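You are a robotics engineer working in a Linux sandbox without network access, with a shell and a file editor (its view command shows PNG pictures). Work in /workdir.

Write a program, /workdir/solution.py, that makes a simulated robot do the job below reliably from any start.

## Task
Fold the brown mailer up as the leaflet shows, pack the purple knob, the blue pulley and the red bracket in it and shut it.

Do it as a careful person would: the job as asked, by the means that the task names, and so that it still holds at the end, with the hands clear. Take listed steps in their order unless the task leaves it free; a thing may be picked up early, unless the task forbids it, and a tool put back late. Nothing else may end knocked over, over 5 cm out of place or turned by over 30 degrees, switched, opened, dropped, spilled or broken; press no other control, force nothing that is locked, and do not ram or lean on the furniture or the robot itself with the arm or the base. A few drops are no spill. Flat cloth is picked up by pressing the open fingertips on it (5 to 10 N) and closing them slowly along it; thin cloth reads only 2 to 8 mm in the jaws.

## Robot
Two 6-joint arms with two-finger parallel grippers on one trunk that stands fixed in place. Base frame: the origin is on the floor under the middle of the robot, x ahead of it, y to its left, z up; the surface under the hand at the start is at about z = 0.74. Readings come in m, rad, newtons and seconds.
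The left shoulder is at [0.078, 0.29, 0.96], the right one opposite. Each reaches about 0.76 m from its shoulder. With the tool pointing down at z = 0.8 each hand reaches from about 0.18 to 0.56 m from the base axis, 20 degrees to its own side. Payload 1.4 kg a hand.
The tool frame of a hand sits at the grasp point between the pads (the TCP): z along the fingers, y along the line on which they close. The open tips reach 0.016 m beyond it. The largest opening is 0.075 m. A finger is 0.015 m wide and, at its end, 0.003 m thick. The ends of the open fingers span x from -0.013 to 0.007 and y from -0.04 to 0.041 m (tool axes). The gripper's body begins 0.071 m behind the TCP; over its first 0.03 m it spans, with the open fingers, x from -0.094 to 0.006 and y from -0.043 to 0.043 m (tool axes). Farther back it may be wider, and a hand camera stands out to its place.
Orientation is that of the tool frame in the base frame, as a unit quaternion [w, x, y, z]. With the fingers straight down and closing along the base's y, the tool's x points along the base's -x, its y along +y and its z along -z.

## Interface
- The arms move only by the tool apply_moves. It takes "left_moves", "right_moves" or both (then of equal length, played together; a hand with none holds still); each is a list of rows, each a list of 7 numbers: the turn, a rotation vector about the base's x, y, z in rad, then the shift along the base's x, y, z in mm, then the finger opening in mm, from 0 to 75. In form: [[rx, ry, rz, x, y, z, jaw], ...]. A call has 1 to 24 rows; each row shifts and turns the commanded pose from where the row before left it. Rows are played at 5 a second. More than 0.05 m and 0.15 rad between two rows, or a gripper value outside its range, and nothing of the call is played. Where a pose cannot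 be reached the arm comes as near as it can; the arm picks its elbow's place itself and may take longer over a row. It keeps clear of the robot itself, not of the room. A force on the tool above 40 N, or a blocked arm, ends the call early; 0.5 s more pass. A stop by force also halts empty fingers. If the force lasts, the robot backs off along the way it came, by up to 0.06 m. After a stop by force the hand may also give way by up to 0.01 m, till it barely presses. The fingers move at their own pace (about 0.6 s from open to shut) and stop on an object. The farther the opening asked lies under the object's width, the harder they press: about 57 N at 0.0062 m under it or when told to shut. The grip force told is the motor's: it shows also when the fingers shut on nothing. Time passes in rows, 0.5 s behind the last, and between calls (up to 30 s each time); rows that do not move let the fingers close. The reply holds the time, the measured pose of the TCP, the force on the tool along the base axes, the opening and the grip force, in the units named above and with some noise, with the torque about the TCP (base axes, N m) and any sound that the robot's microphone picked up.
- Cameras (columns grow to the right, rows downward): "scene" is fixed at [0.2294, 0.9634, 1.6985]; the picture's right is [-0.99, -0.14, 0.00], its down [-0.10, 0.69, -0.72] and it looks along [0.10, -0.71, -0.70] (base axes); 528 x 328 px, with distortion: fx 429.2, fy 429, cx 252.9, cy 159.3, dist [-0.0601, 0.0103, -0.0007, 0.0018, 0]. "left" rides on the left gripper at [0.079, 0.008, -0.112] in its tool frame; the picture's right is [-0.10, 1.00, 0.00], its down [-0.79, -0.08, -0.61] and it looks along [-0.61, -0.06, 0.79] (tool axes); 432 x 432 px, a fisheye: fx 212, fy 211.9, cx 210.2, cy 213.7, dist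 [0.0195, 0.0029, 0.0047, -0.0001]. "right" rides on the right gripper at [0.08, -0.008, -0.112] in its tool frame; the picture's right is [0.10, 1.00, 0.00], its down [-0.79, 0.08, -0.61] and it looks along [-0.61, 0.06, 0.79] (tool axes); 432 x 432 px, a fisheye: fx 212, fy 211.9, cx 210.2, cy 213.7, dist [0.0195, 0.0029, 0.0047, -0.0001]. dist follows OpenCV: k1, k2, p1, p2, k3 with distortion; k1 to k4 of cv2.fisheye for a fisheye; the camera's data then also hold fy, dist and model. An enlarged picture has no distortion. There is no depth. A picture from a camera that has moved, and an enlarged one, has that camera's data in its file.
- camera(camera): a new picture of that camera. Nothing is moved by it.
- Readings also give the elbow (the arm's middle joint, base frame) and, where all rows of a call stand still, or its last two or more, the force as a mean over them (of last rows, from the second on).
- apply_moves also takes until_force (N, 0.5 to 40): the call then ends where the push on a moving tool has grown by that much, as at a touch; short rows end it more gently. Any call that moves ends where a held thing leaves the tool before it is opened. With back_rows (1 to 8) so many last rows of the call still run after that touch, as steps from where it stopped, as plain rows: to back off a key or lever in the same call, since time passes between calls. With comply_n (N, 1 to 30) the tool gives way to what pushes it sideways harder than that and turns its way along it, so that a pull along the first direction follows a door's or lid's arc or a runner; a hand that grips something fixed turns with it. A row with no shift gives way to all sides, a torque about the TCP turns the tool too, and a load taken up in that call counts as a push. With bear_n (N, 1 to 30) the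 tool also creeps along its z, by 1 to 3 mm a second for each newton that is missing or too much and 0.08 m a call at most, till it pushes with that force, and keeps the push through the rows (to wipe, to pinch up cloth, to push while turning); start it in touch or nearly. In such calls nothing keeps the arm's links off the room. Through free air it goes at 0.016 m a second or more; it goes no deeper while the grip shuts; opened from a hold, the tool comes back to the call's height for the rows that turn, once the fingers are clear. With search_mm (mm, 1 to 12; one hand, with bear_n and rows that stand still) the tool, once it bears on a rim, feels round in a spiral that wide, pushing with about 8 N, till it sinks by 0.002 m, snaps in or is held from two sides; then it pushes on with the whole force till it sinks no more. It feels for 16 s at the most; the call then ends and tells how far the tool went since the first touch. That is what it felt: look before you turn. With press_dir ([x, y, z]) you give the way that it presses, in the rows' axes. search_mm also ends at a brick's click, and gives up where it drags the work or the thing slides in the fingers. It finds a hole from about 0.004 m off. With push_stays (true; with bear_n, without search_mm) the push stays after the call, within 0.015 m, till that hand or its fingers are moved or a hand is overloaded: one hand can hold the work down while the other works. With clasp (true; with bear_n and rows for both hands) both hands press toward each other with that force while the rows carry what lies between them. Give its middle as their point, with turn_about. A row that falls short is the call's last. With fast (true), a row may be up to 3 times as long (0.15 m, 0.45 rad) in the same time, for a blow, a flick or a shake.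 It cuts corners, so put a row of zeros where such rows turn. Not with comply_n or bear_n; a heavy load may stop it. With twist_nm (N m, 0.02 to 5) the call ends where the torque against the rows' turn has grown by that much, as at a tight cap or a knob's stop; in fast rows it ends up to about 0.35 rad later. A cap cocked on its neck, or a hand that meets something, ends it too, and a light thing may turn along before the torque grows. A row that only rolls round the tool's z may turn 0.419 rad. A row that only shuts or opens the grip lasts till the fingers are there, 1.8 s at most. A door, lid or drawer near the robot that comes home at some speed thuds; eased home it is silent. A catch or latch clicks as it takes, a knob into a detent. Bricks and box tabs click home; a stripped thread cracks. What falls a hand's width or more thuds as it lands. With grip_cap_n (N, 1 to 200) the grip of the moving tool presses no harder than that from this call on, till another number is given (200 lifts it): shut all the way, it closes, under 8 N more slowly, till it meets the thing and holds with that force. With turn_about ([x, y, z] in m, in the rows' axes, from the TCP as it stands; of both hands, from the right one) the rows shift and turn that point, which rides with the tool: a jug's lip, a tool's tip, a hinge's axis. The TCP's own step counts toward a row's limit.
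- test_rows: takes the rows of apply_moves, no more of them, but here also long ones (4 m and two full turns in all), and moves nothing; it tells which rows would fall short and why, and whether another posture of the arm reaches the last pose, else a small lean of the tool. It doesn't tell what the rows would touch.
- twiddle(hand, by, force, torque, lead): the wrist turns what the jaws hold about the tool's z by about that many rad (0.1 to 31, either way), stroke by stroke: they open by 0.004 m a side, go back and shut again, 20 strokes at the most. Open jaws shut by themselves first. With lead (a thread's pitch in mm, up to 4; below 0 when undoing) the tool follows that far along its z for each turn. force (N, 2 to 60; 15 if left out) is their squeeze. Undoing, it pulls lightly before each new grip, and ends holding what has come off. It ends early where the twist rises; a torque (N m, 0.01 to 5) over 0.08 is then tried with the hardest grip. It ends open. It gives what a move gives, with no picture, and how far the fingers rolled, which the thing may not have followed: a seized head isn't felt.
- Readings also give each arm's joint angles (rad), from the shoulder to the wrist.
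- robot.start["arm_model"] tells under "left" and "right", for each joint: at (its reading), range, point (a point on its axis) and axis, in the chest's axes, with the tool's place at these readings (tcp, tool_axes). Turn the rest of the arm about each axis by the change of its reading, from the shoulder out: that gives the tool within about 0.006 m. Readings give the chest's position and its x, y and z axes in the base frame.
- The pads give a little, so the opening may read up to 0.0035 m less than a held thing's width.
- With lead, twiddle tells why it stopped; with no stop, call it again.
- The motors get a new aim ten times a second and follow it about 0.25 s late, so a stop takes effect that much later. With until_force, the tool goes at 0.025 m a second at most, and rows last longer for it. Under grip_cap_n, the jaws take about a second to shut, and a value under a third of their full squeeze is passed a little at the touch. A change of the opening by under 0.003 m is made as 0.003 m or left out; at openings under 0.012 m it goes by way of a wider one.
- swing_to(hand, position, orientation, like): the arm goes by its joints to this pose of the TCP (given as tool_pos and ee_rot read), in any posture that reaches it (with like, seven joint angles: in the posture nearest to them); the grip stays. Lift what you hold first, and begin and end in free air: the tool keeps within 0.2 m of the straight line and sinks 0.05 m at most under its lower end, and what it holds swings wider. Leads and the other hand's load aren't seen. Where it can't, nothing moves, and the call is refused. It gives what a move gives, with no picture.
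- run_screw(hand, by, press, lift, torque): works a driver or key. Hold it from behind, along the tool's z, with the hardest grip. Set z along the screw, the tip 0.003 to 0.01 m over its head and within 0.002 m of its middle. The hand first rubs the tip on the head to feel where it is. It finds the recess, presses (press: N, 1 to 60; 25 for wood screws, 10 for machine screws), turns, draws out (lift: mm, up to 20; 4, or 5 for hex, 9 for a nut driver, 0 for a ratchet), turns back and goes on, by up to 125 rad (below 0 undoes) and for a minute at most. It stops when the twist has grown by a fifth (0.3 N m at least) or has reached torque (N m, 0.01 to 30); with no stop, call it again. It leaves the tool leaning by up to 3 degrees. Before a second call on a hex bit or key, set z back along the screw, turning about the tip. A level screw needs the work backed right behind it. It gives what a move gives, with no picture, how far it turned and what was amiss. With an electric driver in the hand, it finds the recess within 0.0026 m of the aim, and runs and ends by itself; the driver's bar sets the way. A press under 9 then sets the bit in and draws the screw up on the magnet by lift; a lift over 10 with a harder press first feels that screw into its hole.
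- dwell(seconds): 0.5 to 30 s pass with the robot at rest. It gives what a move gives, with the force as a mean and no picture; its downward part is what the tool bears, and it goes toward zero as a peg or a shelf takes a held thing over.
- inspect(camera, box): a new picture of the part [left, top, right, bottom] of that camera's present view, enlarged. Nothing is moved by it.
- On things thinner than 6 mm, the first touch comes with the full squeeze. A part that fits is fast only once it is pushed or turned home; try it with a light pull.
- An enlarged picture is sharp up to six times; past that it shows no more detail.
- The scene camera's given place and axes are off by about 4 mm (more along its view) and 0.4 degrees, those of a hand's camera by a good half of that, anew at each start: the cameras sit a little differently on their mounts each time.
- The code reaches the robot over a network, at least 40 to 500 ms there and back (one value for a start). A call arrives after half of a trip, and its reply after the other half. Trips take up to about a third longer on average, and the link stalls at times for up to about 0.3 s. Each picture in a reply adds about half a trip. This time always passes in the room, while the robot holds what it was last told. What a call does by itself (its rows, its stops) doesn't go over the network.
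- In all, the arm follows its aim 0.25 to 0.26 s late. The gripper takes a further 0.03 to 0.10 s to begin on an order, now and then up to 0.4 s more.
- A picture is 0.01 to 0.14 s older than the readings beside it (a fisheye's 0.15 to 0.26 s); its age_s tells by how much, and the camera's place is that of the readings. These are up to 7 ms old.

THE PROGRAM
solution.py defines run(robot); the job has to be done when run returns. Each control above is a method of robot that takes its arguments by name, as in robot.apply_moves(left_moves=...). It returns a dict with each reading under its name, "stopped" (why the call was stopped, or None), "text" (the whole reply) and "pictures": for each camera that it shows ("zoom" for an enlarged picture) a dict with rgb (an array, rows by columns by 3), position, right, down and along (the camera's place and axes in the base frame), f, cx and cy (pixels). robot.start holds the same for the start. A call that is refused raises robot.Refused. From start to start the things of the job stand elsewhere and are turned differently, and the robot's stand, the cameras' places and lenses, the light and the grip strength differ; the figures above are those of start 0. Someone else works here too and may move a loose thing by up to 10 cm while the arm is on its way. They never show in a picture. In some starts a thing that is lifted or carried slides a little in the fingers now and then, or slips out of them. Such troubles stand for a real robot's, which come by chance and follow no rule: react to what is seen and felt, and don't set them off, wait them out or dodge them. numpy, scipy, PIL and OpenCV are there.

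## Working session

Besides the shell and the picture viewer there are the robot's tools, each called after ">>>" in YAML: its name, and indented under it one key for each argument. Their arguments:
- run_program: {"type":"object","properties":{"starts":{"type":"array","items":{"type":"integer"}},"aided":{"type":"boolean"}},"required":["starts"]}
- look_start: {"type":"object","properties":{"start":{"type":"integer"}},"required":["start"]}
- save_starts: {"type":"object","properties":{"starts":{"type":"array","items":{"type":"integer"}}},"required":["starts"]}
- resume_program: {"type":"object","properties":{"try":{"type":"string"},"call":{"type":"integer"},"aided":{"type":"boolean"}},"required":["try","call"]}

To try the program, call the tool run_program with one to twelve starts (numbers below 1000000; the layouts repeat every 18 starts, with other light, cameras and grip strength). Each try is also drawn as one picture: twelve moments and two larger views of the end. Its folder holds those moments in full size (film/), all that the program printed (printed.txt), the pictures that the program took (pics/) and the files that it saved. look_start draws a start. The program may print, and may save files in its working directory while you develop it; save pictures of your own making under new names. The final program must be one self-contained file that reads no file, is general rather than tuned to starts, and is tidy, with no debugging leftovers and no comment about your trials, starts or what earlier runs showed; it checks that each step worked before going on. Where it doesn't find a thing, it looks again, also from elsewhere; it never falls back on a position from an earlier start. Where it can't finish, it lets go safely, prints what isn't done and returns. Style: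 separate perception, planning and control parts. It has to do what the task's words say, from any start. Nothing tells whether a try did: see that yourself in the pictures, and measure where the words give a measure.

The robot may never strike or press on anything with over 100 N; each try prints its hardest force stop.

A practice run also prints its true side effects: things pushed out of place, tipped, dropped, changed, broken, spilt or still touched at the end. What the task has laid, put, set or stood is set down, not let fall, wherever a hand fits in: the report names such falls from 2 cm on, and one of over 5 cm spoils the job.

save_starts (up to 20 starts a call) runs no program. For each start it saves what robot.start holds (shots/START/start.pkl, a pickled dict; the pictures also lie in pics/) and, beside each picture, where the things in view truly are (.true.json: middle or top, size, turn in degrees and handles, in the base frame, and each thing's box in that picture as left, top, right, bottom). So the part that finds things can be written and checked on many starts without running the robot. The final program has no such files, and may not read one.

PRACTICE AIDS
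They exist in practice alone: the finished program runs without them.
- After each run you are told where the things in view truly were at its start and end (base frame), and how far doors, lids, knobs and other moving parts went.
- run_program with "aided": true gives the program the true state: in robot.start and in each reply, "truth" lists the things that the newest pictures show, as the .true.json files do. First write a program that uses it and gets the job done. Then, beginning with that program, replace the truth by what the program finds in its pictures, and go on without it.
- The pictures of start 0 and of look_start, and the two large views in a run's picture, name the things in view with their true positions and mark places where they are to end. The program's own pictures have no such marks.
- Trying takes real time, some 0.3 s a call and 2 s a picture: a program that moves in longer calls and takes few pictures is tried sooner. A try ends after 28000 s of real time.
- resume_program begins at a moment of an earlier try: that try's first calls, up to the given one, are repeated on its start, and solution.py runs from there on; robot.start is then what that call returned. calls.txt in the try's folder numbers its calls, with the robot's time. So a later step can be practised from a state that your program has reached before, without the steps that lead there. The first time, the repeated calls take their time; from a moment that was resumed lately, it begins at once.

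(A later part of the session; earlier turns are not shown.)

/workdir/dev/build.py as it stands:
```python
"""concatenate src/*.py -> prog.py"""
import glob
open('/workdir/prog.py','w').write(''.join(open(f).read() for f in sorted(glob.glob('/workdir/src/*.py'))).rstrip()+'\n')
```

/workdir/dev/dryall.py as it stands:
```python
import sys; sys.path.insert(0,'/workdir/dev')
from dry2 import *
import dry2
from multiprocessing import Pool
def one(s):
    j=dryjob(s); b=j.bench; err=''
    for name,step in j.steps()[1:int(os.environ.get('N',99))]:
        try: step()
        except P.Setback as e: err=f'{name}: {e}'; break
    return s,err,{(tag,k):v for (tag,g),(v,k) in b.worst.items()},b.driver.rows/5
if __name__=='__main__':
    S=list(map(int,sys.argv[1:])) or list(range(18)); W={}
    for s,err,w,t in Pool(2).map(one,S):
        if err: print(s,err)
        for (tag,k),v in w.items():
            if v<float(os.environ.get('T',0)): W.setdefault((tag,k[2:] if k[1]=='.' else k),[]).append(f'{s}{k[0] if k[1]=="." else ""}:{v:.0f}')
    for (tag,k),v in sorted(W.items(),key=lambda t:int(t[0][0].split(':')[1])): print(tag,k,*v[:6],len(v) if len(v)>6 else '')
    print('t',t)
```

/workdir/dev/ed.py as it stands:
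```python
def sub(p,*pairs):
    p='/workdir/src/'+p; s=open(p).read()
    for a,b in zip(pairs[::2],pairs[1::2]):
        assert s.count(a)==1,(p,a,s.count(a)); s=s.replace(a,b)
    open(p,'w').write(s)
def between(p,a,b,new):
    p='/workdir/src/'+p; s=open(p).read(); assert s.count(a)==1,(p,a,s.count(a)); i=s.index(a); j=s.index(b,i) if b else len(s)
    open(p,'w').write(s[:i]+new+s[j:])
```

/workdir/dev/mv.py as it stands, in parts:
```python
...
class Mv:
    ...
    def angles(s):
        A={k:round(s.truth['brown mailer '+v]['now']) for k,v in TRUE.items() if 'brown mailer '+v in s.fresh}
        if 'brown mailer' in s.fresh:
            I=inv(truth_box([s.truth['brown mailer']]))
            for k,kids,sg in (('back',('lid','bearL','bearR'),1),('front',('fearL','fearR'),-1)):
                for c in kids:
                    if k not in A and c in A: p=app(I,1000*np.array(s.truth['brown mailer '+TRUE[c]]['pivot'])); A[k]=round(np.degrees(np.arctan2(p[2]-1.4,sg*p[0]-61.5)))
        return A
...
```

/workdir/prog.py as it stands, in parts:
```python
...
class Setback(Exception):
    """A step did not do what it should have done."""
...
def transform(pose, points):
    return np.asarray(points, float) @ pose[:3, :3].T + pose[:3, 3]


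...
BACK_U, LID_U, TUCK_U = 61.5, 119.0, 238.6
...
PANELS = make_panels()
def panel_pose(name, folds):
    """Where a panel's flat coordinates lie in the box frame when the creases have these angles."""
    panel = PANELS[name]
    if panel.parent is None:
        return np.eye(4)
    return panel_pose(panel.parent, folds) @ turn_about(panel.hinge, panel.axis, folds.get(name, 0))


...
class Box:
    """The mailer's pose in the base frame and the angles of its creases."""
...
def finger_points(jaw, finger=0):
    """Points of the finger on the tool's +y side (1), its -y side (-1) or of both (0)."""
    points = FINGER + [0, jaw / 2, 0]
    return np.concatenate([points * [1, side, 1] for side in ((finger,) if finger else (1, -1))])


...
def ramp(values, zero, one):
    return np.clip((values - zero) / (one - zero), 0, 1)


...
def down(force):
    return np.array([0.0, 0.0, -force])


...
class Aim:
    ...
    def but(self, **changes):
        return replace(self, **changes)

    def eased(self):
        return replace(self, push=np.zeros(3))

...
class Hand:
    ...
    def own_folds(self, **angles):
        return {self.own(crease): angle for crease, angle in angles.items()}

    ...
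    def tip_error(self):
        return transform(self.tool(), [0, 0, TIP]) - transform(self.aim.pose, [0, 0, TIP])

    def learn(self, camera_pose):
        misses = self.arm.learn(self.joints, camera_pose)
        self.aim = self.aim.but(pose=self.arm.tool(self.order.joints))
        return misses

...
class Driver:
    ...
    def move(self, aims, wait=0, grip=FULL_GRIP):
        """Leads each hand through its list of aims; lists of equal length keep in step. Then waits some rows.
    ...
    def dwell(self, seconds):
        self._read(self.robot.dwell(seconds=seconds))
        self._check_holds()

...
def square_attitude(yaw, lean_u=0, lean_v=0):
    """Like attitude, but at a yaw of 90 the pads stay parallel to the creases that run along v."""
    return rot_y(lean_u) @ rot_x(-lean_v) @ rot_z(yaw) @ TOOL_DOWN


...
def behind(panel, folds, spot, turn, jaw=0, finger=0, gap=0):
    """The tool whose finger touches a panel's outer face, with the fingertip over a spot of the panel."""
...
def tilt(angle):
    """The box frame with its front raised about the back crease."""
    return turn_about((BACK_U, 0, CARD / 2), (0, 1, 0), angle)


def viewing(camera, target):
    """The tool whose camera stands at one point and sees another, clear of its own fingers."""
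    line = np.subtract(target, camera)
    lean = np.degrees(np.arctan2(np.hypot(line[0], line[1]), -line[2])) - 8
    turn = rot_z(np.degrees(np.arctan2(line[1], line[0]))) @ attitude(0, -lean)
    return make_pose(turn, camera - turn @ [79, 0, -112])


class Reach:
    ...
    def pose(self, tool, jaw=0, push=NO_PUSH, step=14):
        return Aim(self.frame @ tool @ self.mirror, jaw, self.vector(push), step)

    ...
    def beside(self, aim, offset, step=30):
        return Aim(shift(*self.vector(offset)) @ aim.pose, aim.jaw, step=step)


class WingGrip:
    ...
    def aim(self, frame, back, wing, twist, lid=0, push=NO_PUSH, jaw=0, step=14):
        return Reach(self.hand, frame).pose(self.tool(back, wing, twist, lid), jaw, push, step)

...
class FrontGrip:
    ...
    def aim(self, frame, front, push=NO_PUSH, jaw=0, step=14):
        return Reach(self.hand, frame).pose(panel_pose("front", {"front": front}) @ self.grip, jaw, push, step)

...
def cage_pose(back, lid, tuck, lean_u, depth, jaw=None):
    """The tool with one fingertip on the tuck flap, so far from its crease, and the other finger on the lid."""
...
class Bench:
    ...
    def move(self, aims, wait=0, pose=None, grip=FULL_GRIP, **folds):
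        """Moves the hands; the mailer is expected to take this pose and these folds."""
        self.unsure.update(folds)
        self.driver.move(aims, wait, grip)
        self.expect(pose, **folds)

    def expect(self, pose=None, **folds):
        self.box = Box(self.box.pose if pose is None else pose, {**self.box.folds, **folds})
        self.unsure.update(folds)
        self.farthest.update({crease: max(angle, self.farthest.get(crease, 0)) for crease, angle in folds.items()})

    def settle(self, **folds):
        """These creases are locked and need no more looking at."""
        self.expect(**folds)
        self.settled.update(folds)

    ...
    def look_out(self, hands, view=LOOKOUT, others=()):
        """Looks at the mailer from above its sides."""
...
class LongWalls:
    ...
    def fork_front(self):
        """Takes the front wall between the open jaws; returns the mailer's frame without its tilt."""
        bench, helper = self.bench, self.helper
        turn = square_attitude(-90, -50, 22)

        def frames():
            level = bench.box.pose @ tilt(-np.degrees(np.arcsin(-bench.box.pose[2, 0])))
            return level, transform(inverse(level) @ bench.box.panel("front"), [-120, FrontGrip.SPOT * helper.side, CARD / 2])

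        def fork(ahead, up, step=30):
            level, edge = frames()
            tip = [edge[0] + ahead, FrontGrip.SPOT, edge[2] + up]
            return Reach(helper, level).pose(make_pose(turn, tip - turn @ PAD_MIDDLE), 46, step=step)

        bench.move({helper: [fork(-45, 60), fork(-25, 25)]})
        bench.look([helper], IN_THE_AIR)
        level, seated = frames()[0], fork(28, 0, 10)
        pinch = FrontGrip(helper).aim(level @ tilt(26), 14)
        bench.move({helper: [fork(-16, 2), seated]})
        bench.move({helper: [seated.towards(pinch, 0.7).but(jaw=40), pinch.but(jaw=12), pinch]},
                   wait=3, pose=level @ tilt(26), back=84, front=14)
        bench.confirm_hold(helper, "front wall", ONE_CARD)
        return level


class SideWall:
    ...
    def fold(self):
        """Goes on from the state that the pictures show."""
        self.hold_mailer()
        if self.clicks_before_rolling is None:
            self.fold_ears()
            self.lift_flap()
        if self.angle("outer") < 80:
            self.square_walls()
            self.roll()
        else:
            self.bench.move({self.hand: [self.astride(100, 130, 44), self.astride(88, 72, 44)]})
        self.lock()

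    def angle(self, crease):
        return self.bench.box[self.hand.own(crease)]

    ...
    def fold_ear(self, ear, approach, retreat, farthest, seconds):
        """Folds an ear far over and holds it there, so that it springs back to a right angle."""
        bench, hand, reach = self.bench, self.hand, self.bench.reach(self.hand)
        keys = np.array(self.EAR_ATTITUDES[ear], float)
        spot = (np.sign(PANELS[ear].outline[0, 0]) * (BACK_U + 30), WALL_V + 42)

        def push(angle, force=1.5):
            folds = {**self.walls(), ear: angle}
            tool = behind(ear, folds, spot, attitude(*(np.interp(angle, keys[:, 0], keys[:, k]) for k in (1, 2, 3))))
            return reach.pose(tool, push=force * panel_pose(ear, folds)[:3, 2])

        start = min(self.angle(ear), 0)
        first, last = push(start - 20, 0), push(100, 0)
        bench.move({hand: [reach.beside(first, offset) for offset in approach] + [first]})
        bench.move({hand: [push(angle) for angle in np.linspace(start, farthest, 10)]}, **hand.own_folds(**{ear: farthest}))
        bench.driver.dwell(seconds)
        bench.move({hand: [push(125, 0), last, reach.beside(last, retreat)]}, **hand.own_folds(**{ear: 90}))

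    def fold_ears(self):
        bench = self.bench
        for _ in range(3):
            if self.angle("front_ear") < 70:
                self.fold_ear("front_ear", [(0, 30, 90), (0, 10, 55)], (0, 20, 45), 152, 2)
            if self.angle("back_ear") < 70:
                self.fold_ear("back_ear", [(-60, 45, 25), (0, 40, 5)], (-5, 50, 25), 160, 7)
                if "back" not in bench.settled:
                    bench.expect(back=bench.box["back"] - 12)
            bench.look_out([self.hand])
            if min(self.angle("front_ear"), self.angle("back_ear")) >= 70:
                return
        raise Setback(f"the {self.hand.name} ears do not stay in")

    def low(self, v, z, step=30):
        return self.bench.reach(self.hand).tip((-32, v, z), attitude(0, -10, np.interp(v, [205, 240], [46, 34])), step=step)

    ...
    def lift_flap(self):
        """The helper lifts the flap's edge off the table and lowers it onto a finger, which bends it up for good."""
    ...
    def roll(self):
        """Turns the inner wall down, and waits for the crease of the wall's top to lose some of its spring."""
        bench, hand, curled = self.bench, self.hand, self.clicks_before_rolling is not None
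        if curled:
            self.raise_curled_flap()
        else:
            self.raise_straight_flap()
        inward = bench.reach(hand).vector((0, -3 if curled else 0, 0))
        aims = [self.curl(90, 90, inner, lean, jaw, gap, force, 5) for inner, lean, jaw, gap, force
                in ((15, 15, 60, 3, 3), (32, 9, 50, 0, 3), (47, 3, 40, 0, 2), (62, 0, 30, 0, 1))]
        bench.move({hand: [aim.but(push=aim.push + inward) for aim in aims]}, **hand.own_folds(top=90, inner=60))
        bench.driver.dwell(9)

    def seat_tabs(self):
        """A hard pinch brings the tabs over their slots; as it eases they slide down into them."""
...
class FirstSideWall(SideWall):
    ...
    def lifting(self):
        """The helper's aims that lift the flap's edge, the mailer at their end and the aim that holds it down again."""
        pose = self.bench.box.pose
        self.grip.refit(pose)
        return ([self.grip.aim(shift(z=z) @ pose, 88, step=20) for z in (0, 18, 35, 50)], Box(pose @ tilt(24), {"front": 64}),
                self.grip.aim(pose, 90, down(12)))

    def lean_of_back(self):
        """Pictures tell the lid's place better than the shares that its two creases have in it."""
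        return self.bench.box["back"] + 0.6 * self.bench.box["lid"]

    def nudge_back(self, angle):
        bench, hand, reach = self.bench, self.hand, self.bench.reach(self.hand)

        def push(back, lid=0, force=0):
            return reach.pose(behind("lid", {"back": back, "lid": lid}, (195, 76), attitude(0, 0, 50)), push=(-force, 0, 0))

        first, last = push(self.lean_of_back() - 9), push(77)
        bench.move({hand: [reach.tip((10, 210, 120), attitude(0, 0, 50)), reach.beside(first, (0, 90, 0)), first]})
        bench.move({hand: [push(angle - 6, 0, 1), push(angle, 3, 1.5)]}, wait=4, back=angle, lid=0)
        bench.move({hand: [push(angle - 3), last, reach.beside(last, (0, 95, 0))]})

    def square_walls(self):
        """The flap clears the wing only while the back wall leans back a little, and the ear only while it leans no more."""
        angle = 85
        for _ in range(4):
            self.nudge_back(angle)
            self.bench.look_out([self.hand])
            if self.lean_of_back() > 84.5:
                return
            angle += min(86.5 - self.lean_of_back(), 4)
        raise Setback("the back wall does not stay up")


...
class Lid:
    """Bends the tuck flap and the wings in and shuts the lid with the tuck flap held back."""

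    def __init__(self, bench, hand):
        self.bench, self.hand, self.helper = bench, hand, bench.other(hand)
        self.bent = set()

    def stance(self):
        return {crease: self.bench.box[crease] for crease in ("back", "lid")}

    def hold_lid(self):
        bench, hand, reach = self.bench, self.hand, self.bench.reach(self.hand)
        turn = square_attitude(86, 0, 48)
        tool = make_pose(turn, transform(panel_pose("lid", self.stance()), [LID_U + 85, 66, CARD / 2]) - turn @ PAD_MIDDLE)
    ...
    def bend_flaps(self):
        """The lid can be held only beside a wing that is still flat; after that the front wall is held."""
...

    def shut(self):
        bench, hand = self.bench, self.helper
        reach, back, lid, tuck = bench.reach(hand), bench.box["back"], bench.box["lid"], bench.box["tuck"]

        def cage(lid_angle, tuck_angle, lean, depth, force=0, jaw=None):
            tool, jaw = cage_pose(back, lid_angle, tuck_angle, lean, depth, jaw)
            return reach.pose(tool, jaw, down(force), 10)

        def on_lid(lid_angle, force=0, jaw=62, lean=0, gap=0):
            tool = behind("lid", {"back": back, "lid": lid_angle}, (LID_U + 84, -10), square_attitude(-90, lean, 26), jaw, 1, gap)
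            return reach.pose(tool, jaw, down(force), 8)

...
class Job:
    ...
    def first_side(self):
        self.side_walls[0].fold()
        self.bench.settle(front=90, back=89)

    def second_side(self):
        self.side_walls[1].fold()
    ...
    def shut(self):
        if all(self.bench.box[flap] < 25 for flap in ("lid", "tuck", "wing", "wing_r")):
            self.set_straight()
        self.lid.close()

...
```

```bash
cd /workdir && python3 - <<'E'
import sys; sys.path.insert(0,'dev')
from ed import *
sub('4_control.py','''    def learn(self, camera_pose):
''','''    def is_caught(self):
        """Whether something keeps the fingertips well away from their aim."""
        return np.linalg.norm(self.tip_error()) > 16

    def learn(self, camera_pose):
''')
sub('7_steps.py','''            self.fold_ears()
            self.lift_flap()
''','''            self.fold_ears()
            self.lift_flap()
            self.fold_ears()
''','''        bench.move({hand: [push(angle) for angle in np.linspace(start, farthest, 10)]}, **hand.own_folds(**{ear: farthest}))
        bench.driver.dwell(seconds)
''','''        angles = np.linspace(start, farthest, 10)
        bench.move({hand: [push(angle) for angle in angles]})
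        if hand.is_caught():
            way_back = [push(angle, 0) for angle in angles[::-1]] + [first] + [reach.beside(first, offset) for offset in approach[::-1]]
            bench.move({hand: way_back}, **hand.own_folds(**{ear: start}))
            return
        bench.expect(**hand.own_folds(**{ear: farthest}))
        bench.driver.dwell(seconds)
''')
between('7_steps.py','    def fold_ears(self):','    def low(self','''    def ears_are_in(self):
        return min(self.angle("front_ear"), self.angle("back_ear")) >= 70

    def fold_ears(self):
        bench = self.bench
        for _ in range(3):
            if self.ears_are_in():
                return
            if self.angle("front_ear") < 70:
                self.fold_ear("front_ear", [(0, 30, 90), (0, 10, 55)], (0, 20, 45), 152, 2)
            if self.angle("back_ear") < 70:
                self.fold_ear("back_ear", [(-60, 45, 25), (0, 40, 5)], (-5, 50, 25), 160, 7)
                if "back" not in bench.settled:
                    bench.expect(back=bench.box["back"] - 12)
            bench.look_out([self.hand])
        if not self.ears_are_in():
            raise Setback(f"the {self.hand.name} ears do not stay in")

''')
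sub('7_steps.py','''**hand.own_folds(top=90, inner=60))
''','''**hand.own_folds(top=90, inner=60))
        if hand.is_caught():
            raise Setback(f"the {hand.name} inner wall does not turn down")
''','''        bench, helper = self.bench, self.helper
        bench.look_out([self.hand])
        if not helper.hold:
''','''        bench, helper = self.bench, self.helper
        bench.settle(lid=0)
        bench.look_out([self.hand])
        if not helper.hold:
''','''    def lean_of_back(self):
        """Pictures tell the lid's place better than the shares that its two creases have in it."""
        return self.bench.box["back"] + 0.6 * self.bench.box["lid"]

''','','push(self.lean_of_back() - 9)','push(bench.box["back"] - 9)','wait=4, back=angle, lid=0)','wait=4, back=angle)',
'if self.lean_of_back() > 84.5:','if self.bench.box["back"] > 84.5:','86.5 - self.lean_of_back()','86.5 - self.bench.box["back"]',
'''Box(pose @ tilt(24), {"front": 64})''','''Box(pose @ tilt(24), {"front": 64})''')
sub('9_job.py','''        self.bench.settle(front=90, back=89)
''','''        self.bench.settle(front=90, back=89)
        self.bench.settled.remove("lid")
''')
between('7_steps.py','    def shut(self):',None,'''    def on_lid(self, angle, force=0, jaw=62, lean=0, gap=0):
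        folds = {"back": self.bench.box["back"], "lid": angle}
        tool = behind("lid", folds, (LID_U + 84, -10), square_attitude(-90, lean, 26), jaw, 1, gap)
        return self.bench.reach(self.helper).pose(tool, jaw, down(force), 8)

    def lower(self):
        """Leads the tuck flap in behind the front wall, bent no farther than it needs: its spring keeps the lid shut."""
        bench, hand = self.bench, self.helper
        reach, back, lid, tuck = bench.reach(hand), bench.box["back"], bench.box["lid"], bench.box["tuck"]

        def cage(lid_angle, tuck_angle, lean, depth, force=0, jaw=None):
            tool, jaw = cage_pose(back, lid_angle, tuck_angle, lean, depth, jaw)
            return reach.pose(tool, jaw, down(force), 10)

        def force(lid_angle):
            """A crease that has been bent before yields lightly as far as it was bent."""
            return np.interp(lid_angle, [14, 60], [7, 3]) * (1 if lid < 8 else ramp(lid_angle, lid, 2.2 * lid))

        first = cage(lid, tuck, 0, 24, jaw=32)
        bench.move({self.hand: [bench.reach(self.hand).pose(viewing((-110, 380, 220), (20, 0, 80)), step=40)],
                    hand: [reach.beside(first, (-110, 60, 20)), reach.beside(first, (-60, 10, 35)), reach.beside(first, (0, 0, 25))]})
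        bench.move({hand: [first, cage(lid + 2, 100, 0, 25, force(lid + 2), 32), cage(lid + 5, self.HELD_TUCK, 0, 30, force(lid + 5))]},
                   tuck=self.HELD_TUCK + 8)
        closing = [cage(angle, self.HELD_TUCK, lean, 30, force(angle)) for angle, lean
                   in ((14, 0), (24, -2), (36, -8), (48, -16), (60, -24), (70, -30), (76, -33)) if angle > min(lid + 5, 70)]
        bench.move({hand: closing}, wait=2, lid=72)
        if hand.tip_error()[2] > 12:
            bench.move({hand: [aim.eased() for aim in closing[::-1]] + [first, reach.beside(first, (0, 0, 25))]}, lid=20, tuck=85)
            self.bent -= {"wing", "wing_r"}
            raise Setback("a wing has met the top of its wall")
        bench.move({hand: [self.on_lid(76, 3, 50, -18), self.on_lid(77, 4)]}, lid=77, tuck=100)

    def press_home(self, seconds):
        bench, hand = self.bench, self.helper
        bench.move({hand: [self.on_lid(83, 5), self.on_lid(90, 6), self.on_lid(91, 14)]}, lid=91, tuck=92)
        bench.driver.dwell(seconds)
        bench.move({hand: [self.on_lid(91), self.on_lid(91, gap=50)]})
        bench.look_out(bench.hands)
        if bench.box["lid"] < 85.5:
            raise Setback("the lid does not stay shut")

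    def close(self):
        bench = self.bench
        if bench.box["lid"] < 70:
            self.bend_flaps()
            self.lower()
            self.press_home(10)
        else:
            bench.move({self.helper: [self.on_lid(bench.box["lid"], gap=50).but(step=30), self.on_lid(bench.box["lid"])]})
            self.press_home(30)
''')
sub('7_steps.py','''with the tuck flap held back."""

''','''with the tuck flap held back."""

    HELD_TUCK = 122

''')
E
python3 dev/build.py; python3 - <<'E'
import sys; sys.path.insert(0,'/workdir')
import prog as P,numpy as np
np.set_printoptions(precision=1,suppress=True)
for t in (132,122):
  for lid,lean in ((5,0),(24,-2),(48,-16),(60,-24),(70,-30),(76,-33)):
    tool,jaw=P.cage_pose(89,lid,t,lean,30); pts=P.transform(tool,P.finger_points(jaw)); low=pts[pts[:,2]<62]
    tip=P.transform(P.panel_pose('tuck',dict(back=89,lid=lid,tuck=t)),[P.PANELS['tuck'].outline[:,0].max(),0,0])
    print(t,lid,'jaw',round(jaw,1),'tip',P.transform(tool,P.PAD_MIDDLE),'finger min z',pts[:,2].min().round(1),'min u below top',low[:,0].min().round(1) if len(low) else None,'tuck tip',tip)
E
```

```text
132 5 jaw 24.7 tip [ 44.7 -10.  157.6] finger min z 154.7 min u below top None tuck tip [ 16.8   0.  141.5]
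132 24 jaw 26.4 tip [ 15.  -10.  142.8] finger min z 139.5 min u below top None tuck tip [ -7.6   0.  122.1]
132 48 jaw 28.7 tip [-13.1 -10.  114.4] finger min z 107.1 min u below top None tuck tip [-27.3   0.   88.1]
132 60 jaw 30.1 tip [-21.9 -10.   96.9] finger min z 87.2 min u below top None tuck tip [-31.4   0.   68.8]
132 70 jaw 31.7 tip [-26.  -10.   81.2] finger min z 69.5 min u below top None tuck tip [-31.7   0.   52.3]
132 76 jaw 33.1 tip [-26.8 -10.   71.5] finger min z 58.7 min u below top -43.8 tuck tip [-30.5   0.   42.5]
122 5 jaw 27.7 tip [ 42.9 -10.  161.7] finger min z 158.8 min u below top None tuck tip [ 10.9   0.  148.5]
122 24 jaw 29.5 tip [ 12.2 -10.  145.7] finger min z 142.3 min u below top None tuck tip [-15.4   0.  126.9]
122 48 jaw 32.2 tip [-16.6 -10.  115.7] finger min z 107.8 min u below top None tuck tip [-36.3   0.   89.3]
122 60 jaw 33.7 tip [-25.5 -10.   97.3] finger min z 86.9 min u below top None tuck tip [-40.5   0.   68.1]
122 70 jaw 35.5 tip [-29.4 -10.   80.9] finger min z 68.3 min u below top None tuck tip [-40.5   0.   50. ]
122 76 jaw 37.1 tip [-30.  -10.   70.9] finger min z 57.0 min u below top -50.2 tuck tip [-39.    0.   39.3]
```

```bash
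cd /workdir && T=-8 python3 dev/dryall.py 0 5 15 2>&1 | tail -12; python3 -c "
import random; random.seed(1)
print([18*random.randrange(20,50000)+k for k in (1,3,8,9,10,14,15,15,5,2,13,16)])"
```

```text
pry_wing:1621 lean 15r:-10 
pry_wing:1626 lean 15r:-13 
pry_wing:1629 gear 15r:-14 
pry_wing:1629 lean 15r:-10 
crease_back:1687 plat 15r:-13 
grip:2078 plat 15l:-12 
grip:2079 plat 15l:-9 
put_aside:2120 plat 15l:-8 
t 696.4
[158851, 671817, 74798, 301257, 139456, 584798, 898035, 530601, 557447, 768998, 448177, 248038]
```

>>> run_program:
  starts: [158851,671817,74798,301257,139456,584798,898035,530601,557447,768998,448177,248038]
  aided: true

```text
start 158851: the program ran to its end; ended at 692 s after 481 calls; force stops 0; side effects: none; picture: runs/073_start158851/film.png
truly, at the start (base frame, m): brown mailer middle [0.35, -0.034, 0.741], turned -103.0 degrees; purple knob middle [0.526, 0.186, 0.75], turned -100.0 degrees; brown mailer inside top [0.354, -0.035, 0.743], turned -103.0 degrees; blue pulley middle [0.433, -0.296, 0.75], turned -69.0 degrees; red bracket middle [0.284, -0.303, 0.75], turned 160.0 degrees; brown mailer right inner wall middle [0.306, -0.22, 0.741], turned to 0.0 degrees (shut 90.0, open 0.0); brown mailer right wall top middle [0.314, -0.189, 0.741], turned to 0.0 degrees (shut 90.0, open 0.0); brown mailer right outer wall middle [0.321, -0.158, 0.741], turned to 0.0 degrees (shut 90.0, open 0.0); brown mailer right back ear middle [0.409, -0.173, 0.741], turned to 0.0 degrees (shut 90.0, open 0.0); brown mailer right front ear middle [0.235, -0.132, 0.741], turned to -0.0 degrees (shut 90.0, open 0.0); brown mailer front wall middle [0.262, -0.013, 0.741], turned to 0.0 degrees (shut 90.0, open 0.0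); brown mailer left front ear middle [0.291, 0.106, 0.741], turned to -0.0 degrees (shut 90.0, open 0.0); brown mailer left outer wall middle [0.379, 0.09, 0.741], turned to 0.0 degrees (shut 90.0, open 0.0); brown mailer right lid wing middle [0.501, -0.181, 0.741], turned to 0.0 degrees (shut 90.0, open 0.0); crank middle [0.356, -0.41, 0.766], turned 90.0 degrees; spool pinion middle [0.426, -0.396, 0.774], turned -90.0 degrees
truly, at the end (base frame, m): brown mailer left wall top middle [0.36, 0.048, 0.8], turned to 80.7 degrees (shut 90.0, open 0.0); brown mailer right wall top middle [0.374, -0.142, 0.8], turned to 82.0 degrees (shut 90.0, open 0.0); brown mailer left lid wing middle [0.361, 0.039, 0.776], turned to 91.6 degrees (shut 90.0, open 0.0); brown mailer left inner wall middle [0.361, 0.044, 0.772], turned to 98.5 degrees (shut 90.0, open 0.0); brown mailer left outer wall middle [0.36, 0.051, 0.771], turned to 89.6 degrees (shut 90.0, open 0.0); brown mailer right lid wing middle [0.373, -0.133, 0.776], turned to 92.8 degrees (shut 90.0, open 0.0); brown mailer right outer wall middle [0.374, -0.146, 0.771], turned to 89.6 degrees (shut 90.0, open 0.0); brown mailer right inner wall middle [0.373, -0.139, 0.772], turned to 97.2 degrees (shut 90.0, open 0.0); brown mailer lid middle [0.367, -0.047, 0.797], turned to 90.9 degrees (shut 90.0, open 0.0); brown mailer front wall middle [0.305, -0.052, 0.77], turned to 89.1 degrees (shut 90.0, open 0.0); brown mailer tuck flap middle [0.308, -0.052, 0.769], turned to 88.7 degrees (shut 90.0, open 0.0); brown mailer back wall middle [0.428, -0.043, 0.771], turned to 91.3 degrees (shut 90.0, open 0.0); spool pinion middle [0.426, -0.396, 0.774], turned -90.0 degrees; crank middle [0.356, -0.41, 0.766],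 turned 90.0 degrees; red hex driver middle [0.485, 0.334, 0.818], turned -90.0 degrees; crank gear middle [0.426, -0.466, 0.783], turned -90.0 degrees
truly, parts that move: brown mailer right inner wall turns from 90 (shut) to 0 (open) degrees: 0 at the start, -0.3 to 111.3 on the way, 97.2 at the end; brown mailer right wall top turns from 90 (shut) to 0 (open) degrees: 0 at the start, -0.5 to 98.9 on the way, 82 at the end; brown mailer right outer wall turns from 90 (shut) to 0 (open) degrees: 0 at the start, 0 to 90.5 on the way, 89.6 at the end; brown mailer right back ear turns from 90 (shut) to 0 (open) degrees: 0 at the start, -39.8 to 159.8 on the way, 89.6 at the end; brown mailer right front ear turns from 90 (shut) to 0 (open) degrees: -0 at the start, -0 to 170.4 on the way, 89.5 at the end; brown mailer front wall turns from 90 (shut) to 0 (open) degrees: 0 at the start, 0 to 89.8 on the way, 89.1 at the end; brown mailer left front ear turns from 90 (shut) to 0 (open) degrees: -0 at the start, -0.2 to 163 on the way, 89.5 at the end; brown mailer left outer wall turns from 90 (shut) to 0 (open) degrees: 0 at the start, 0 to 90.1 on the way, 89.6 at the end
t 692.1 calls 481 cpu 26

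start 671817: the program ran to its end; ended at 764 s after 492 calls; force stops 0; side effects: none; picture: runs/073_start671817/film.png
truly, at the start (base frame, m): brown mailer middle [0.389, 0.052, 0.741], turned -107.0 degrees; purple knob middle [0.637, 0.262, 0.75], turned 110.0 degrees; brown mailer inside top [0.393, 0.051, 0.743], turned -107.0 degrees; blue pulley middle [0.462, -0.197, 0.75], turned -128.0 degrees; red bracket middle [0.375, -0.237, 0.75], turned -28.0 degrees; brown mailer front wall middle [0.303, 0.078, 0.741], turned to 0.0 degrees (shut 90.0, open 0.0); brown mailer right inner wall middle [0.334, -0.132, 0.741], turned to 0.0 degrees (shut 90.0, open 0.0); brown mailer right wall top middle [0.344, -0.101, 0.741], turned to 0.0 degrees (shut 90.0, open 0.0); brown mailer left front ear middle [0.339, 0.195, 0.741], turned to -0.0 degrees (shut 90.0, open 0.0); brown mailer right outer wall middle [0.353, -0.07, 0.741], turned to 0.0 degrees (shut 90.0, open 0.0); brown mailer right back ear middle [0.44, -0.091, 0.741], turned to 0.0 degrees (shut 90.0, open 0.0); brown mailer left outer wall middle [0.426, 0.174, 0.741], turned to 0.0 degrees (shut 90.0, open 0.0); brown mailer left wall top middle [0.435, 0.205, 0.741], turned to 0.0 degrees (shut 90.0, open 0.0); brown mailer right front ear middle [0.269, -0.04, 0.741], turned to -0.0 degrees (shut 90.0, open 0.0); brown mailer left inner wall middle [0.444, 0.236, 0.741], turned to 0.0 degrees (shut 90.0, open 0.0); crank middle [0.456, -0.36, 0.766], turned 90.0 degrees
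truly, at the end (base frame, m): brown mailer right wall top middle [0.382, -0.116, 0.8], turned to 81.6 degrees (shut 90.0, open 0.0); brown mailer left wall top middle [0.37, 0.074, 0.8], turned to 80.9 degrees (shut 90.0, open 0.0); brown mailer right lid wing middle [0.382, -0.107, 0.776], turned to 91.5 degrees (shut 90.0, open 0.0); brown mailer right outer wall middle [0.382, -0.119, 0.771], turned to 89.6 degrees (shut 90.0, open 0.0); brown mailer right inner wall middle [0.382, -0.112, 0.772], turned to 97.6 degrees (shut 90.0, open 0.0); brown mailer left lid wing middle [0.37, 0.065, 0.776], turned to 90.8 degrees (shut 90.0, open 0.0); brown mailer left inner wall middle [0.37, 0.07, 0.772], turned to 98.3 degrees (shut 90.0, open 0.0); brown mailer left outer wall middle [0.37, 0.077, 0.771], turned to 89.6 degrees (shut 90.0, open 0.0); brown mailer lid middle [0.376, -0.021, 0.797], turned to 91.0 degrees (shut 90.0, open 0.0); brown mailer front wall middle [0.314, -0.025, 0.77], turned to 89.3 degrees (shut 90.0, open 0.0); brown mailer tuck flap middle [0.317, -0.025, 0.769], turned to 88.5 degrees (shut 90.0, open 0.0); brown mailer back wall middle [0.437, -0.017, 0.771], turned to 91.2 degrees (shut 90.0, open 0.0); crank middle [0.456, -0.36, 0.766], turned 90.0 degrees; spool pinion middle [0.526, -0.346, 0.774], turned -90.0 degrees; crank gear middle [0.526, -0.416, 0.783], turned -90.0 degrees; spacer tube middle [0.456, -0.45, 0.763], turned -90.0 degrees
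truly, parts that move: brown mailer front wall turns from 90 (shut) to 0 (open) degrees: 0 at the start, 0 to 91.3 on the way, 89.3 at the end; brown mailer right inner wall turns from 90 (shut) to 0 (open) degrees: 0 at the start, 0 to 106.2 on the way, 97.6 at the end; brown mailer right wall top turns from 90 (shut) to 0 (open) degrees: 0 at the start, 0 to 98.7 on the way, 81.6 at the end; brown mailer left front ear turns from 90 (shut) to 0 (open) degrees: -0 at the start, -0 to 163.5 on the way, 89.5 at the end; brown mailer right outer wall turns from 90 (shut) to 0 (open) degrees: 0 at the start, 0 to 90.5 on the way, 89.6 at the end; brown mailer right back ear turns from 90 (shut) to 0 (open) degrees: 0 at the start, -28.6 to 154.4 on the way, 89.6 at the end; brown mailer left outer wall turns from 90 (shut) to 0 (open) degrees: 0 at the start, 0 to 90.4 on the way, 89.6 at the end; brown mailer left wall top turns from 90 (shut) to 0 (open) degrees: 0 at the start, 0 to 98.3 on the way, 80.9 at the end
t 763.7 calls 492 cpu 29

start 74798: the program ran to its end; ended at 680 s after 463 calls; force stops 0; side effects: none; picture: runs/073_start74798/film.png
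truly, at the start (base frame, m): brown mailer middle [0.262, -0.045, 0.741], turned -78.0 degrees; purple knob middle [0.536, 0.225, 0.75], turned -166.0 degrees; brown mailer inside top [0.266, -0.044, 0.743], turned -78.0 degrees; blue pulley middle [0.521, -0.147, 0.75], turned -118.0 degrees; red bracket middle [0.489, -0.226, 0.75], turned -36.0 degrees; brown mailer left outer wall middle [0.235, 0.08, 0.741], turned to 0.0 degrees (shut 90.0, open 0.0); brown mailer left wall top middle [0.228, 0.111, 0.741], turned to 0.0 degrees (shut 90.0, open 0.0); brown mailer left back ear middle [0.323, 0.094, 0.741], turned to 0.0 degrees (shut 90.0, open 0.0); brown mailer left inner wall middle [0.221, 0.142, 0.741], turned to 0.0 degrees (shut 90.0, open 0.0); brown mailer right wall top middle [0.297, -0.201, 0.741], turned to 0.0 degrees (shut 90.0, open 0.0); brown mailer right outer wall middle [0.29, -0.17, 0.741], turned to 0.0 degrees (shut 90.0, open 0.0); brown mailer right inner wall middle [0.303, -0.232, 0.741], turned to 0.0 degrees (shut 90.0, open 0.0); brown mailer left front ear middle [0.149, 0.055, 0.741], turned to -0.0 degrees (shut 90.0, open 0.0); brown mailer right front ear middle [0.201, -0.184, 0.741], turned to -0.0 degrees (shut 90.0, open 0.0); brown mailer back wall middle [0.351, -0.025, 0.741], turned to -0.0 degrees (shut 90.0, open 0.0); brown mailer right back ear middle [0.376, -0.145, 0.741], turned to 0.0 degrees (shut 90.0, open 0.0)
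truly, at the end (base frame, m): brown mailer left wall top middle [0.365, 0.065, 0.8], turned to 80.4 degrees (shut 90.0, open 0.0); brown mailer right wall top middle [0.374, -0.125, 0.8], turned to 82.6 degrees (shut 90.0, open 0.0); brown mailer left lid wing middle [0.365, 0.056, 0.776], turned to 90.9 degrees (shut 90.0, open 0.0); brown mailer right lid wing middle [0.373, -0.116, 0.776], turned to 94.1 degrees (shut 90.0, open 0.0); brown mailer left inner wall middle [0.365, 0.061, 0.772], turned to 98.7 degrees (shut 90.0, open 0.0); brown mailer left outer wall middle [0.365, 0.068, 0.771], turned to 89.6 degrees (shut 90.0, open 0.0); brown mailer right outer wall middle [0.374, -0.129, 0.771], turned to 89.6 degrees (shut 90.0, open 0.0); brown mailer right inner wall middle [0.374, -0.122, 0.772], turned to 96.7 degrees (shut 90.0, open 0.0); brown mailer lid middle [0.37, -0.03, 0.797], turned to 90.9 degrees (shut 90.0, open 0.0); brown mailer front wall middle [0.308, -0.033, 0.77], turned to 89.1 degrees (shut 90.0, open 0.0); brown mailer back wall middle [0.43, -0.027, 0.771], turned to 91.3 degrees (shut 90.0, open 0.0); crank middle [0.356, -0.36, 0.766], turned 90.0 degrees; spool pinion middle [0.426, -0.346, 0.774], turned -90.0 degrees; crank gear middle [0.426, -0.416, 0.783], turned -90.0 degrees; gear holder middle [0.393, -0.421, 0.747], turned -90.0 degrees; spacer tube middle [0.356, -0.45, 0.763], turned -90.0 degrees
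truly, parts that move: brown mailer left outer wall turns from 90 (shut) to 0 (open) degrees: 0 at the start, 0 to 90.4 on the way, 89.6 at the end; brown mailer left wall top turns from 90 (shut) to 0 (open) degrees: 0 at the start, 0 to 98.5 on the way, 80.4 at the end; brown mailer left back ear turns from 90 (shut) to 0 (open) degrees: 0 at the start, -30.4 to 165.8 on the way, 89.6 at the end; brown mailer left inner wall turns from 90 (shut) to 0 (open) degrees: 0 at the start, 0 to 110.8 on the way, 98.7 at the end; brown mailer right wall top turns from 90 (shut) to 0 (open) degrees: 0 at the start, 0 to 98.4 on the way, 82.6 at the end; brown mailer right outer wall turns from 90 (shut) to 0 (open) degrees: 0 at the start, 0 to 90.4 on the way, 89.6 at the end; brown mailer right inner wall turns from 90 (shut) to 0 (open) degrees: 0 at the start, 0 to 108.5 on the way, 96.7 at the end; brown mailer left front ear turns from 90 (shut) to 0 (open) degrees: -0 at the start, -0.1 to 159.6 on the way, 89.5 at the end
t 679.5 calls 463 cpu 26

start 301257: the program ran to its end; ended at 765 s after 488 calls; force stops 0; side effects: none; picture: runs/073_start301257/film.png
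truly, at the start (base frame, m): brown mailer middle [0.329, 0.055, 0.741], turned -113.0 degrees; purple knob middle [0.509, 0.237, 0.75], turned 167.0 degrees; brown mailer inside top [0.333, 0.053, 0.743], turned -113.0 degrees; blue pulley middle [0.555, -0.232, 0.75], turned -51.0 degrees; red bracket middle [0.389, -0.203, 0.75], turned 54.0 degrees; crank middle [0.406, -0.31, 0.766], turned 90.0 degrees; spool pinion middle [0.476, -0.296, 0.774], turned -90.0 degrees; brown mailer right back ear middle [0.363, -0.093, 0.741], turned to 0.0 degrees (shut 90.0, open 0.0); brown mailer right lid wing middle [0.452, -0.116, 0.741], turned to 0.0 degrees (shut 90.0, open 0.0); brown mailer right inner wall middle [0.253, -0.121, 0.741], turned to 0.0 degrees (shut 90.0, open 0.0); brown mailer right wall top middle [0.266, -0.092, 0.741], turned to 0.0 degrees (shut 90.0, open 0.0); crank gear middle [0.476, -0.366, 0.783], turned -90.0 degrees; brown mailer right outer wall middle [0.279, -0.062, 0.741], turned to 0.0 degrees (shut 90.0, open 0.0); spacer tube middle [0.406, -0.4, 0.763], turned -90.0 degrees; gear holder middle [0.443, -0.371, 0.747], turned -90.0 degrees; brown mailer left front ear middle [0.296, 0.203, 0.741], turned to -0.0 degrees (shut 90.0, open 0.0)
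truly, at the end (base frame, m): brown mailer left wall top middle [0.363, 0.14, 0.8], turned to 81.4 degrees (shut 90.0, open 0.0); brown mailer right wall top middle [0.343, -0.049, 0.8], turned to 80.8 degrees (shut 90.0, open 0.0); brown mailer left lid wing middle [0.361, 0.131, 0.776], turned to 92.9 degrees (shut 90.0, open 0.0); brown mailer right lid wing middle [0.343, -0.041, 0.776], turned to 89.6 degrees (shut 90.0, open 0.0); brown mailer left outer wall middle [0.363, 0.143, 0.771], turned to 89.6 degrees (shut 90.0, open 0.0); brown mailer left inner wall middle [0.362, 0.136, 0.772], turned to 97.8 degrees (shut 90.0, open 0.0); brown mailer right inner wall middle [0.343, -0.045, 0.772], turned to 98.4 degrees (shut 90.0, open 0.0); brown mailer right outer wall middle [0.342, -0.052, 0.771], turned to 89.6 degrees (shut 90.0, open 0.0); brown mailer lid middle [0.353, 0.045, 0.797], turned to 90.9 degrees (shut 90.0, open 0.0); brown mailer front wall middle [0.291, 0.052, 0.77], turned to 89.2 degrees (shut 90.0, open 0.0); brown mailer tuck flap middle [0.294, 0.052, 0.769], turned to 88.6 degrees (shut 90.0, open 0.0); brown mailer back wall middle [0.413, 0.039, 0.771], turned to 91.2 degrees (shut 90.0, open 0.0); crank middle [0.406, -0.31, 0.766], turned 90.0 degrees; spool pinion middle [0.476, -0.296, 0.774], turned -90.0 degrees; red hex driver middle [0.535, 0.434, 0.818], turned -90.0 degrees; crank gear middle [0.476, -0.366, 0.783], turned -90.0 degrees
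truly, parts that move: brown mailer right back ear turns from 90 (shut) to 0 (open) degrees: 0 at the start, -26.6 to 165.1 on the way, 89.6 at the end; brown mailer right lid wing turns from 90 (shut) to 0 (open) degrees: 0 at the start, 0 to 152.3 on the way, 89.6 at the end; brown mailer right inner wall turns from 90 (shut) to 0 (open) degrees: 0 at the start, 0 to 110.8 on the way, 98.4 at the end; brown mailer right wall top turns from 90 (shut) to 0 (open) degrees: 0 at the start, 0 to 98.6 on the way, 80.8 at the end; brown mailer right outer wall turns from 90 (shut) to 0 (open) degrees: 0 at the start, 0 to 90.4 on the way, 89.6 at the end; brown mailer left front ear turns from 90 (shut) to 0 (open) degrees: -0 at the start, -0 to 171 on the way, 89.5 at the end; brown mailer left wall top turns from 90 (shut) to 0 (open) degrees: 0 at the start, 0 to 98.1 on the way, 81.4 at the end; brown mailer left inner wall turns from 90 (shut) to 0 (open) degrees: 0 at the start, 0 to 111 on the way, 97.8 at the end
t 764.5 calls 488 cpu 28

start 139456: the program ran to its end; ended at 790 s after 507 calls; force stops 0; side effects: none; picture: runs/073_start139456/film.png
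truly, at the start (base frame, m): brown mailer middle [0.277, 0.174, 0.741], turned -85.0 degrees; purple knob middle [0.405, 0.378, 0.75], turned -165.0 degrees; brown mailer inside top [0.281, 0.174, 0.743], turned -85.0 degrees; blue pulley middle [0.563, -0.014, 0.75], turned 131.0 degrees; red bracket middle [0.371, -0.174, 0.75], turned 1.0 degrees; brown mailer right inner wall middle [0.292, -0.017, 0.741], turned to 0.0 degrees (shut 90.0, open 0.0); brown mailer right wall top middle [0.29, 0.015, 0.741], turned to 0.0 degrees (shut 90.0, open 0.0); brown mailer right outer wall middle [0.287, 0.047, 0.741], turned to 0.0 degrees (shut 90.0, open 0.0); brown mailer right front ear middle [0.198, 0.045, 0.741], turned to -0.0 degrees (shut 90.0, open 0.0); brown mailer left outer wall middle [0.266, 0.301, 0.741], turned to 0.0 degrees (shut 90.0, open 0.0); brown mailer right back ear middle [0.375, 0.059, 0.741], turned to 0.0 degrees (shut 90.0, open 0.0); brown mailer left wall top middle [0.264, 0.333, 0.741], turned to 0.0 degrees (shut 90.0, open 0.0); brown mailer left back ear middle [0.356, 0.303, 0.741], turned to 0.0 degrees (shut 90.0, open 0.0); brown mailer left inner wall middle [0.261, 0.365, 0.741], turned to 0.0 degrees (shut 90.0, open 0.0); brown mailer left front ear middle [0.178, 0.289, 0.741], turned to -0.0 degrees (shut 90.0, open 0.0); brown mailer back wall middle [0.367, 0.181, 0.741], turned to -0.0 degrees (shut 90.0, open 0.0)
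truly, at the end (base frame, m): brown mailer left wall top middle [0.358, 0.147, 0.8], turned to 80.6 degrees (shut 90.0, open 0.0); brown mailer right wall top middle [0.368, -0.044, 0.8], turned to 82.6 degrees (shut 90.0, open 0.0); brown mailer left lid wing middle [0.358, 0.137, 0.776], turned to 93.8 degrees (shut 90.0, open 0.0); brown mailer left inner wall middle [0.358, 0.143, 0.772], turned to 98.6 degrees (shut 90.0, open 0.0); brown mailer left outer wall middle [0.358, 0.15, 0.771], turned to 89.6 degrees (shut 90.0, open 0.0); brown mailer right lid wing middle [0.367, -0.035, 0.776], turned to 91.4 degrees (shut 90.0, open 0.0); brown mailer right outer wall middle [0.368, -0.047, 0.771], turned to 89.6 degrees (shut 90.0, open 0.0); brown mailer right inner wall middle [0.368, -0.04, 0.772], turned to 96.6 degrees (shut 90.0, open 0.0); brown mailer lid middle [0.363, 0.051, 0.797], turned to 90.9 degrees (shut 90.0, open 0.0); brown mailer front wall middle [0.301, 0.048, 0.77], turned to 89.1 degrees (shut 90.0, open 0.0); brown mailer tuck flap middle [0.304, 0.048, 0.769], turned to 88.7 degrees (shut 90.0, open 0.0); brown mailer back wall middle [0.424, 0.055, 0.771], turned to 91.3 degrees (shut 90.0, open 0.0); crank middle [0.356, -0.26, 0.766], turned 90.0 degrees; spool pinion middle [0.426, -0.246, 0.774], turned -90.0 degrees; crank gear middle [0.426, -0.316, 0.783], turned -90.0 degrees; gear holder middle [0.393, -0.321, 0.747], turned -90.0 degrees
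truly, parts that move: brown mailer right inner wall turns from 90 (shut) to 0 (open) degrees: 0 at the start, 0 to 108 on the way, 96.6 at the end; brown mailer right wall top turns from 90 (shut) to 0 (open) degrees: 0 at the start, 0 to 98.6 on the way, 82.6 at the end; brown mailer right outer wall turns from 90 (shut) to 0 (open) degrees: 0 at the start, -0.1 to 90.4 on the way, 89.6 at the end; brown mailer right front ear turns from 90 (shut) to 0 (open) degrees: -0 at the start, -0 to 167.6 on the way, 89.5 at the end; brown mailer left outer wall turns from 90 (shut) to 0 (open) degrees: 0 at the start, 0 to 90.4 on the way, 89.6 at the end; brown mailer right back ear turns from 90 (shut) to 0 (open) degrees: 0 at the start, -36.7 to 160.2 on the way, 89.6 at the end; brown mailer left wall top turns from 90 (shut) to 0 (open) degrees: 0 at the start, 0 to 98.6 on the way, 80.6 at the end; brown mailer left back ear turns from 90 (shut) to 0 (open) degrees: 0 at the start, -27.9 to 169.8 on the way, 89.6 at the end
t 789.2 calls 507 cpu 30

start 584798: the program ran to its end; ended at 92 s after 72 calls; force stops 0; side effects: none; picture: runs/073_start584798/film.png
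truly, at the start (base frame, m): brown mailer middle [0.327, 0.101, 0.741], turned -98.0 degrees; purple knob middle [0.488, 0.296, 0.75], turned -76.0 degrees; brown mailer inside top [0.331, 0.101, 0.743], turned -98.0 degrees; blue pulley middle [0.379, -0.214, 0.75], turned 84.0 degrees; red bracket middle [0.459, -0.208, 0.75], turned 30.0 degrees; spacer tube middle [0.406, -0.452, 0.763], turned -90.0 degrees; bearing plate middle [0.32, -0.42, 0.744], turned -90.0 degrees; spacer tube middle [0.406, -0.4, 0.763], turned -90.0 degrees; double gear middle [0.476, -0.448, 0.774], turned -90.0 degrees; gearbox base middle [0.435, -0.62, 0.778], turned -90.0 degrees; crank gear middle [0.476, -0.366, 0.783], turned -90.0 degrees; gear holder middle [0.443, -0.371, 0.747], turned -90.0 degrees; brown mailer left front ear middle [0.256, 0.235, 0.741], turned to -0.0 degrees (shut 90.0, open 0.0); brown mailer front wall middle [0.237, 0.115, 0.741], turned to 0.0 degrees (shut 90.0, open 0.0); brown mailer left outer wall middle [0.345, 0.228, 0.741], turned to 0.0 degrees (shut 90.0, open 0.0); crank middle [0.406, -0.31, 0.766], turned 90.0 degrees
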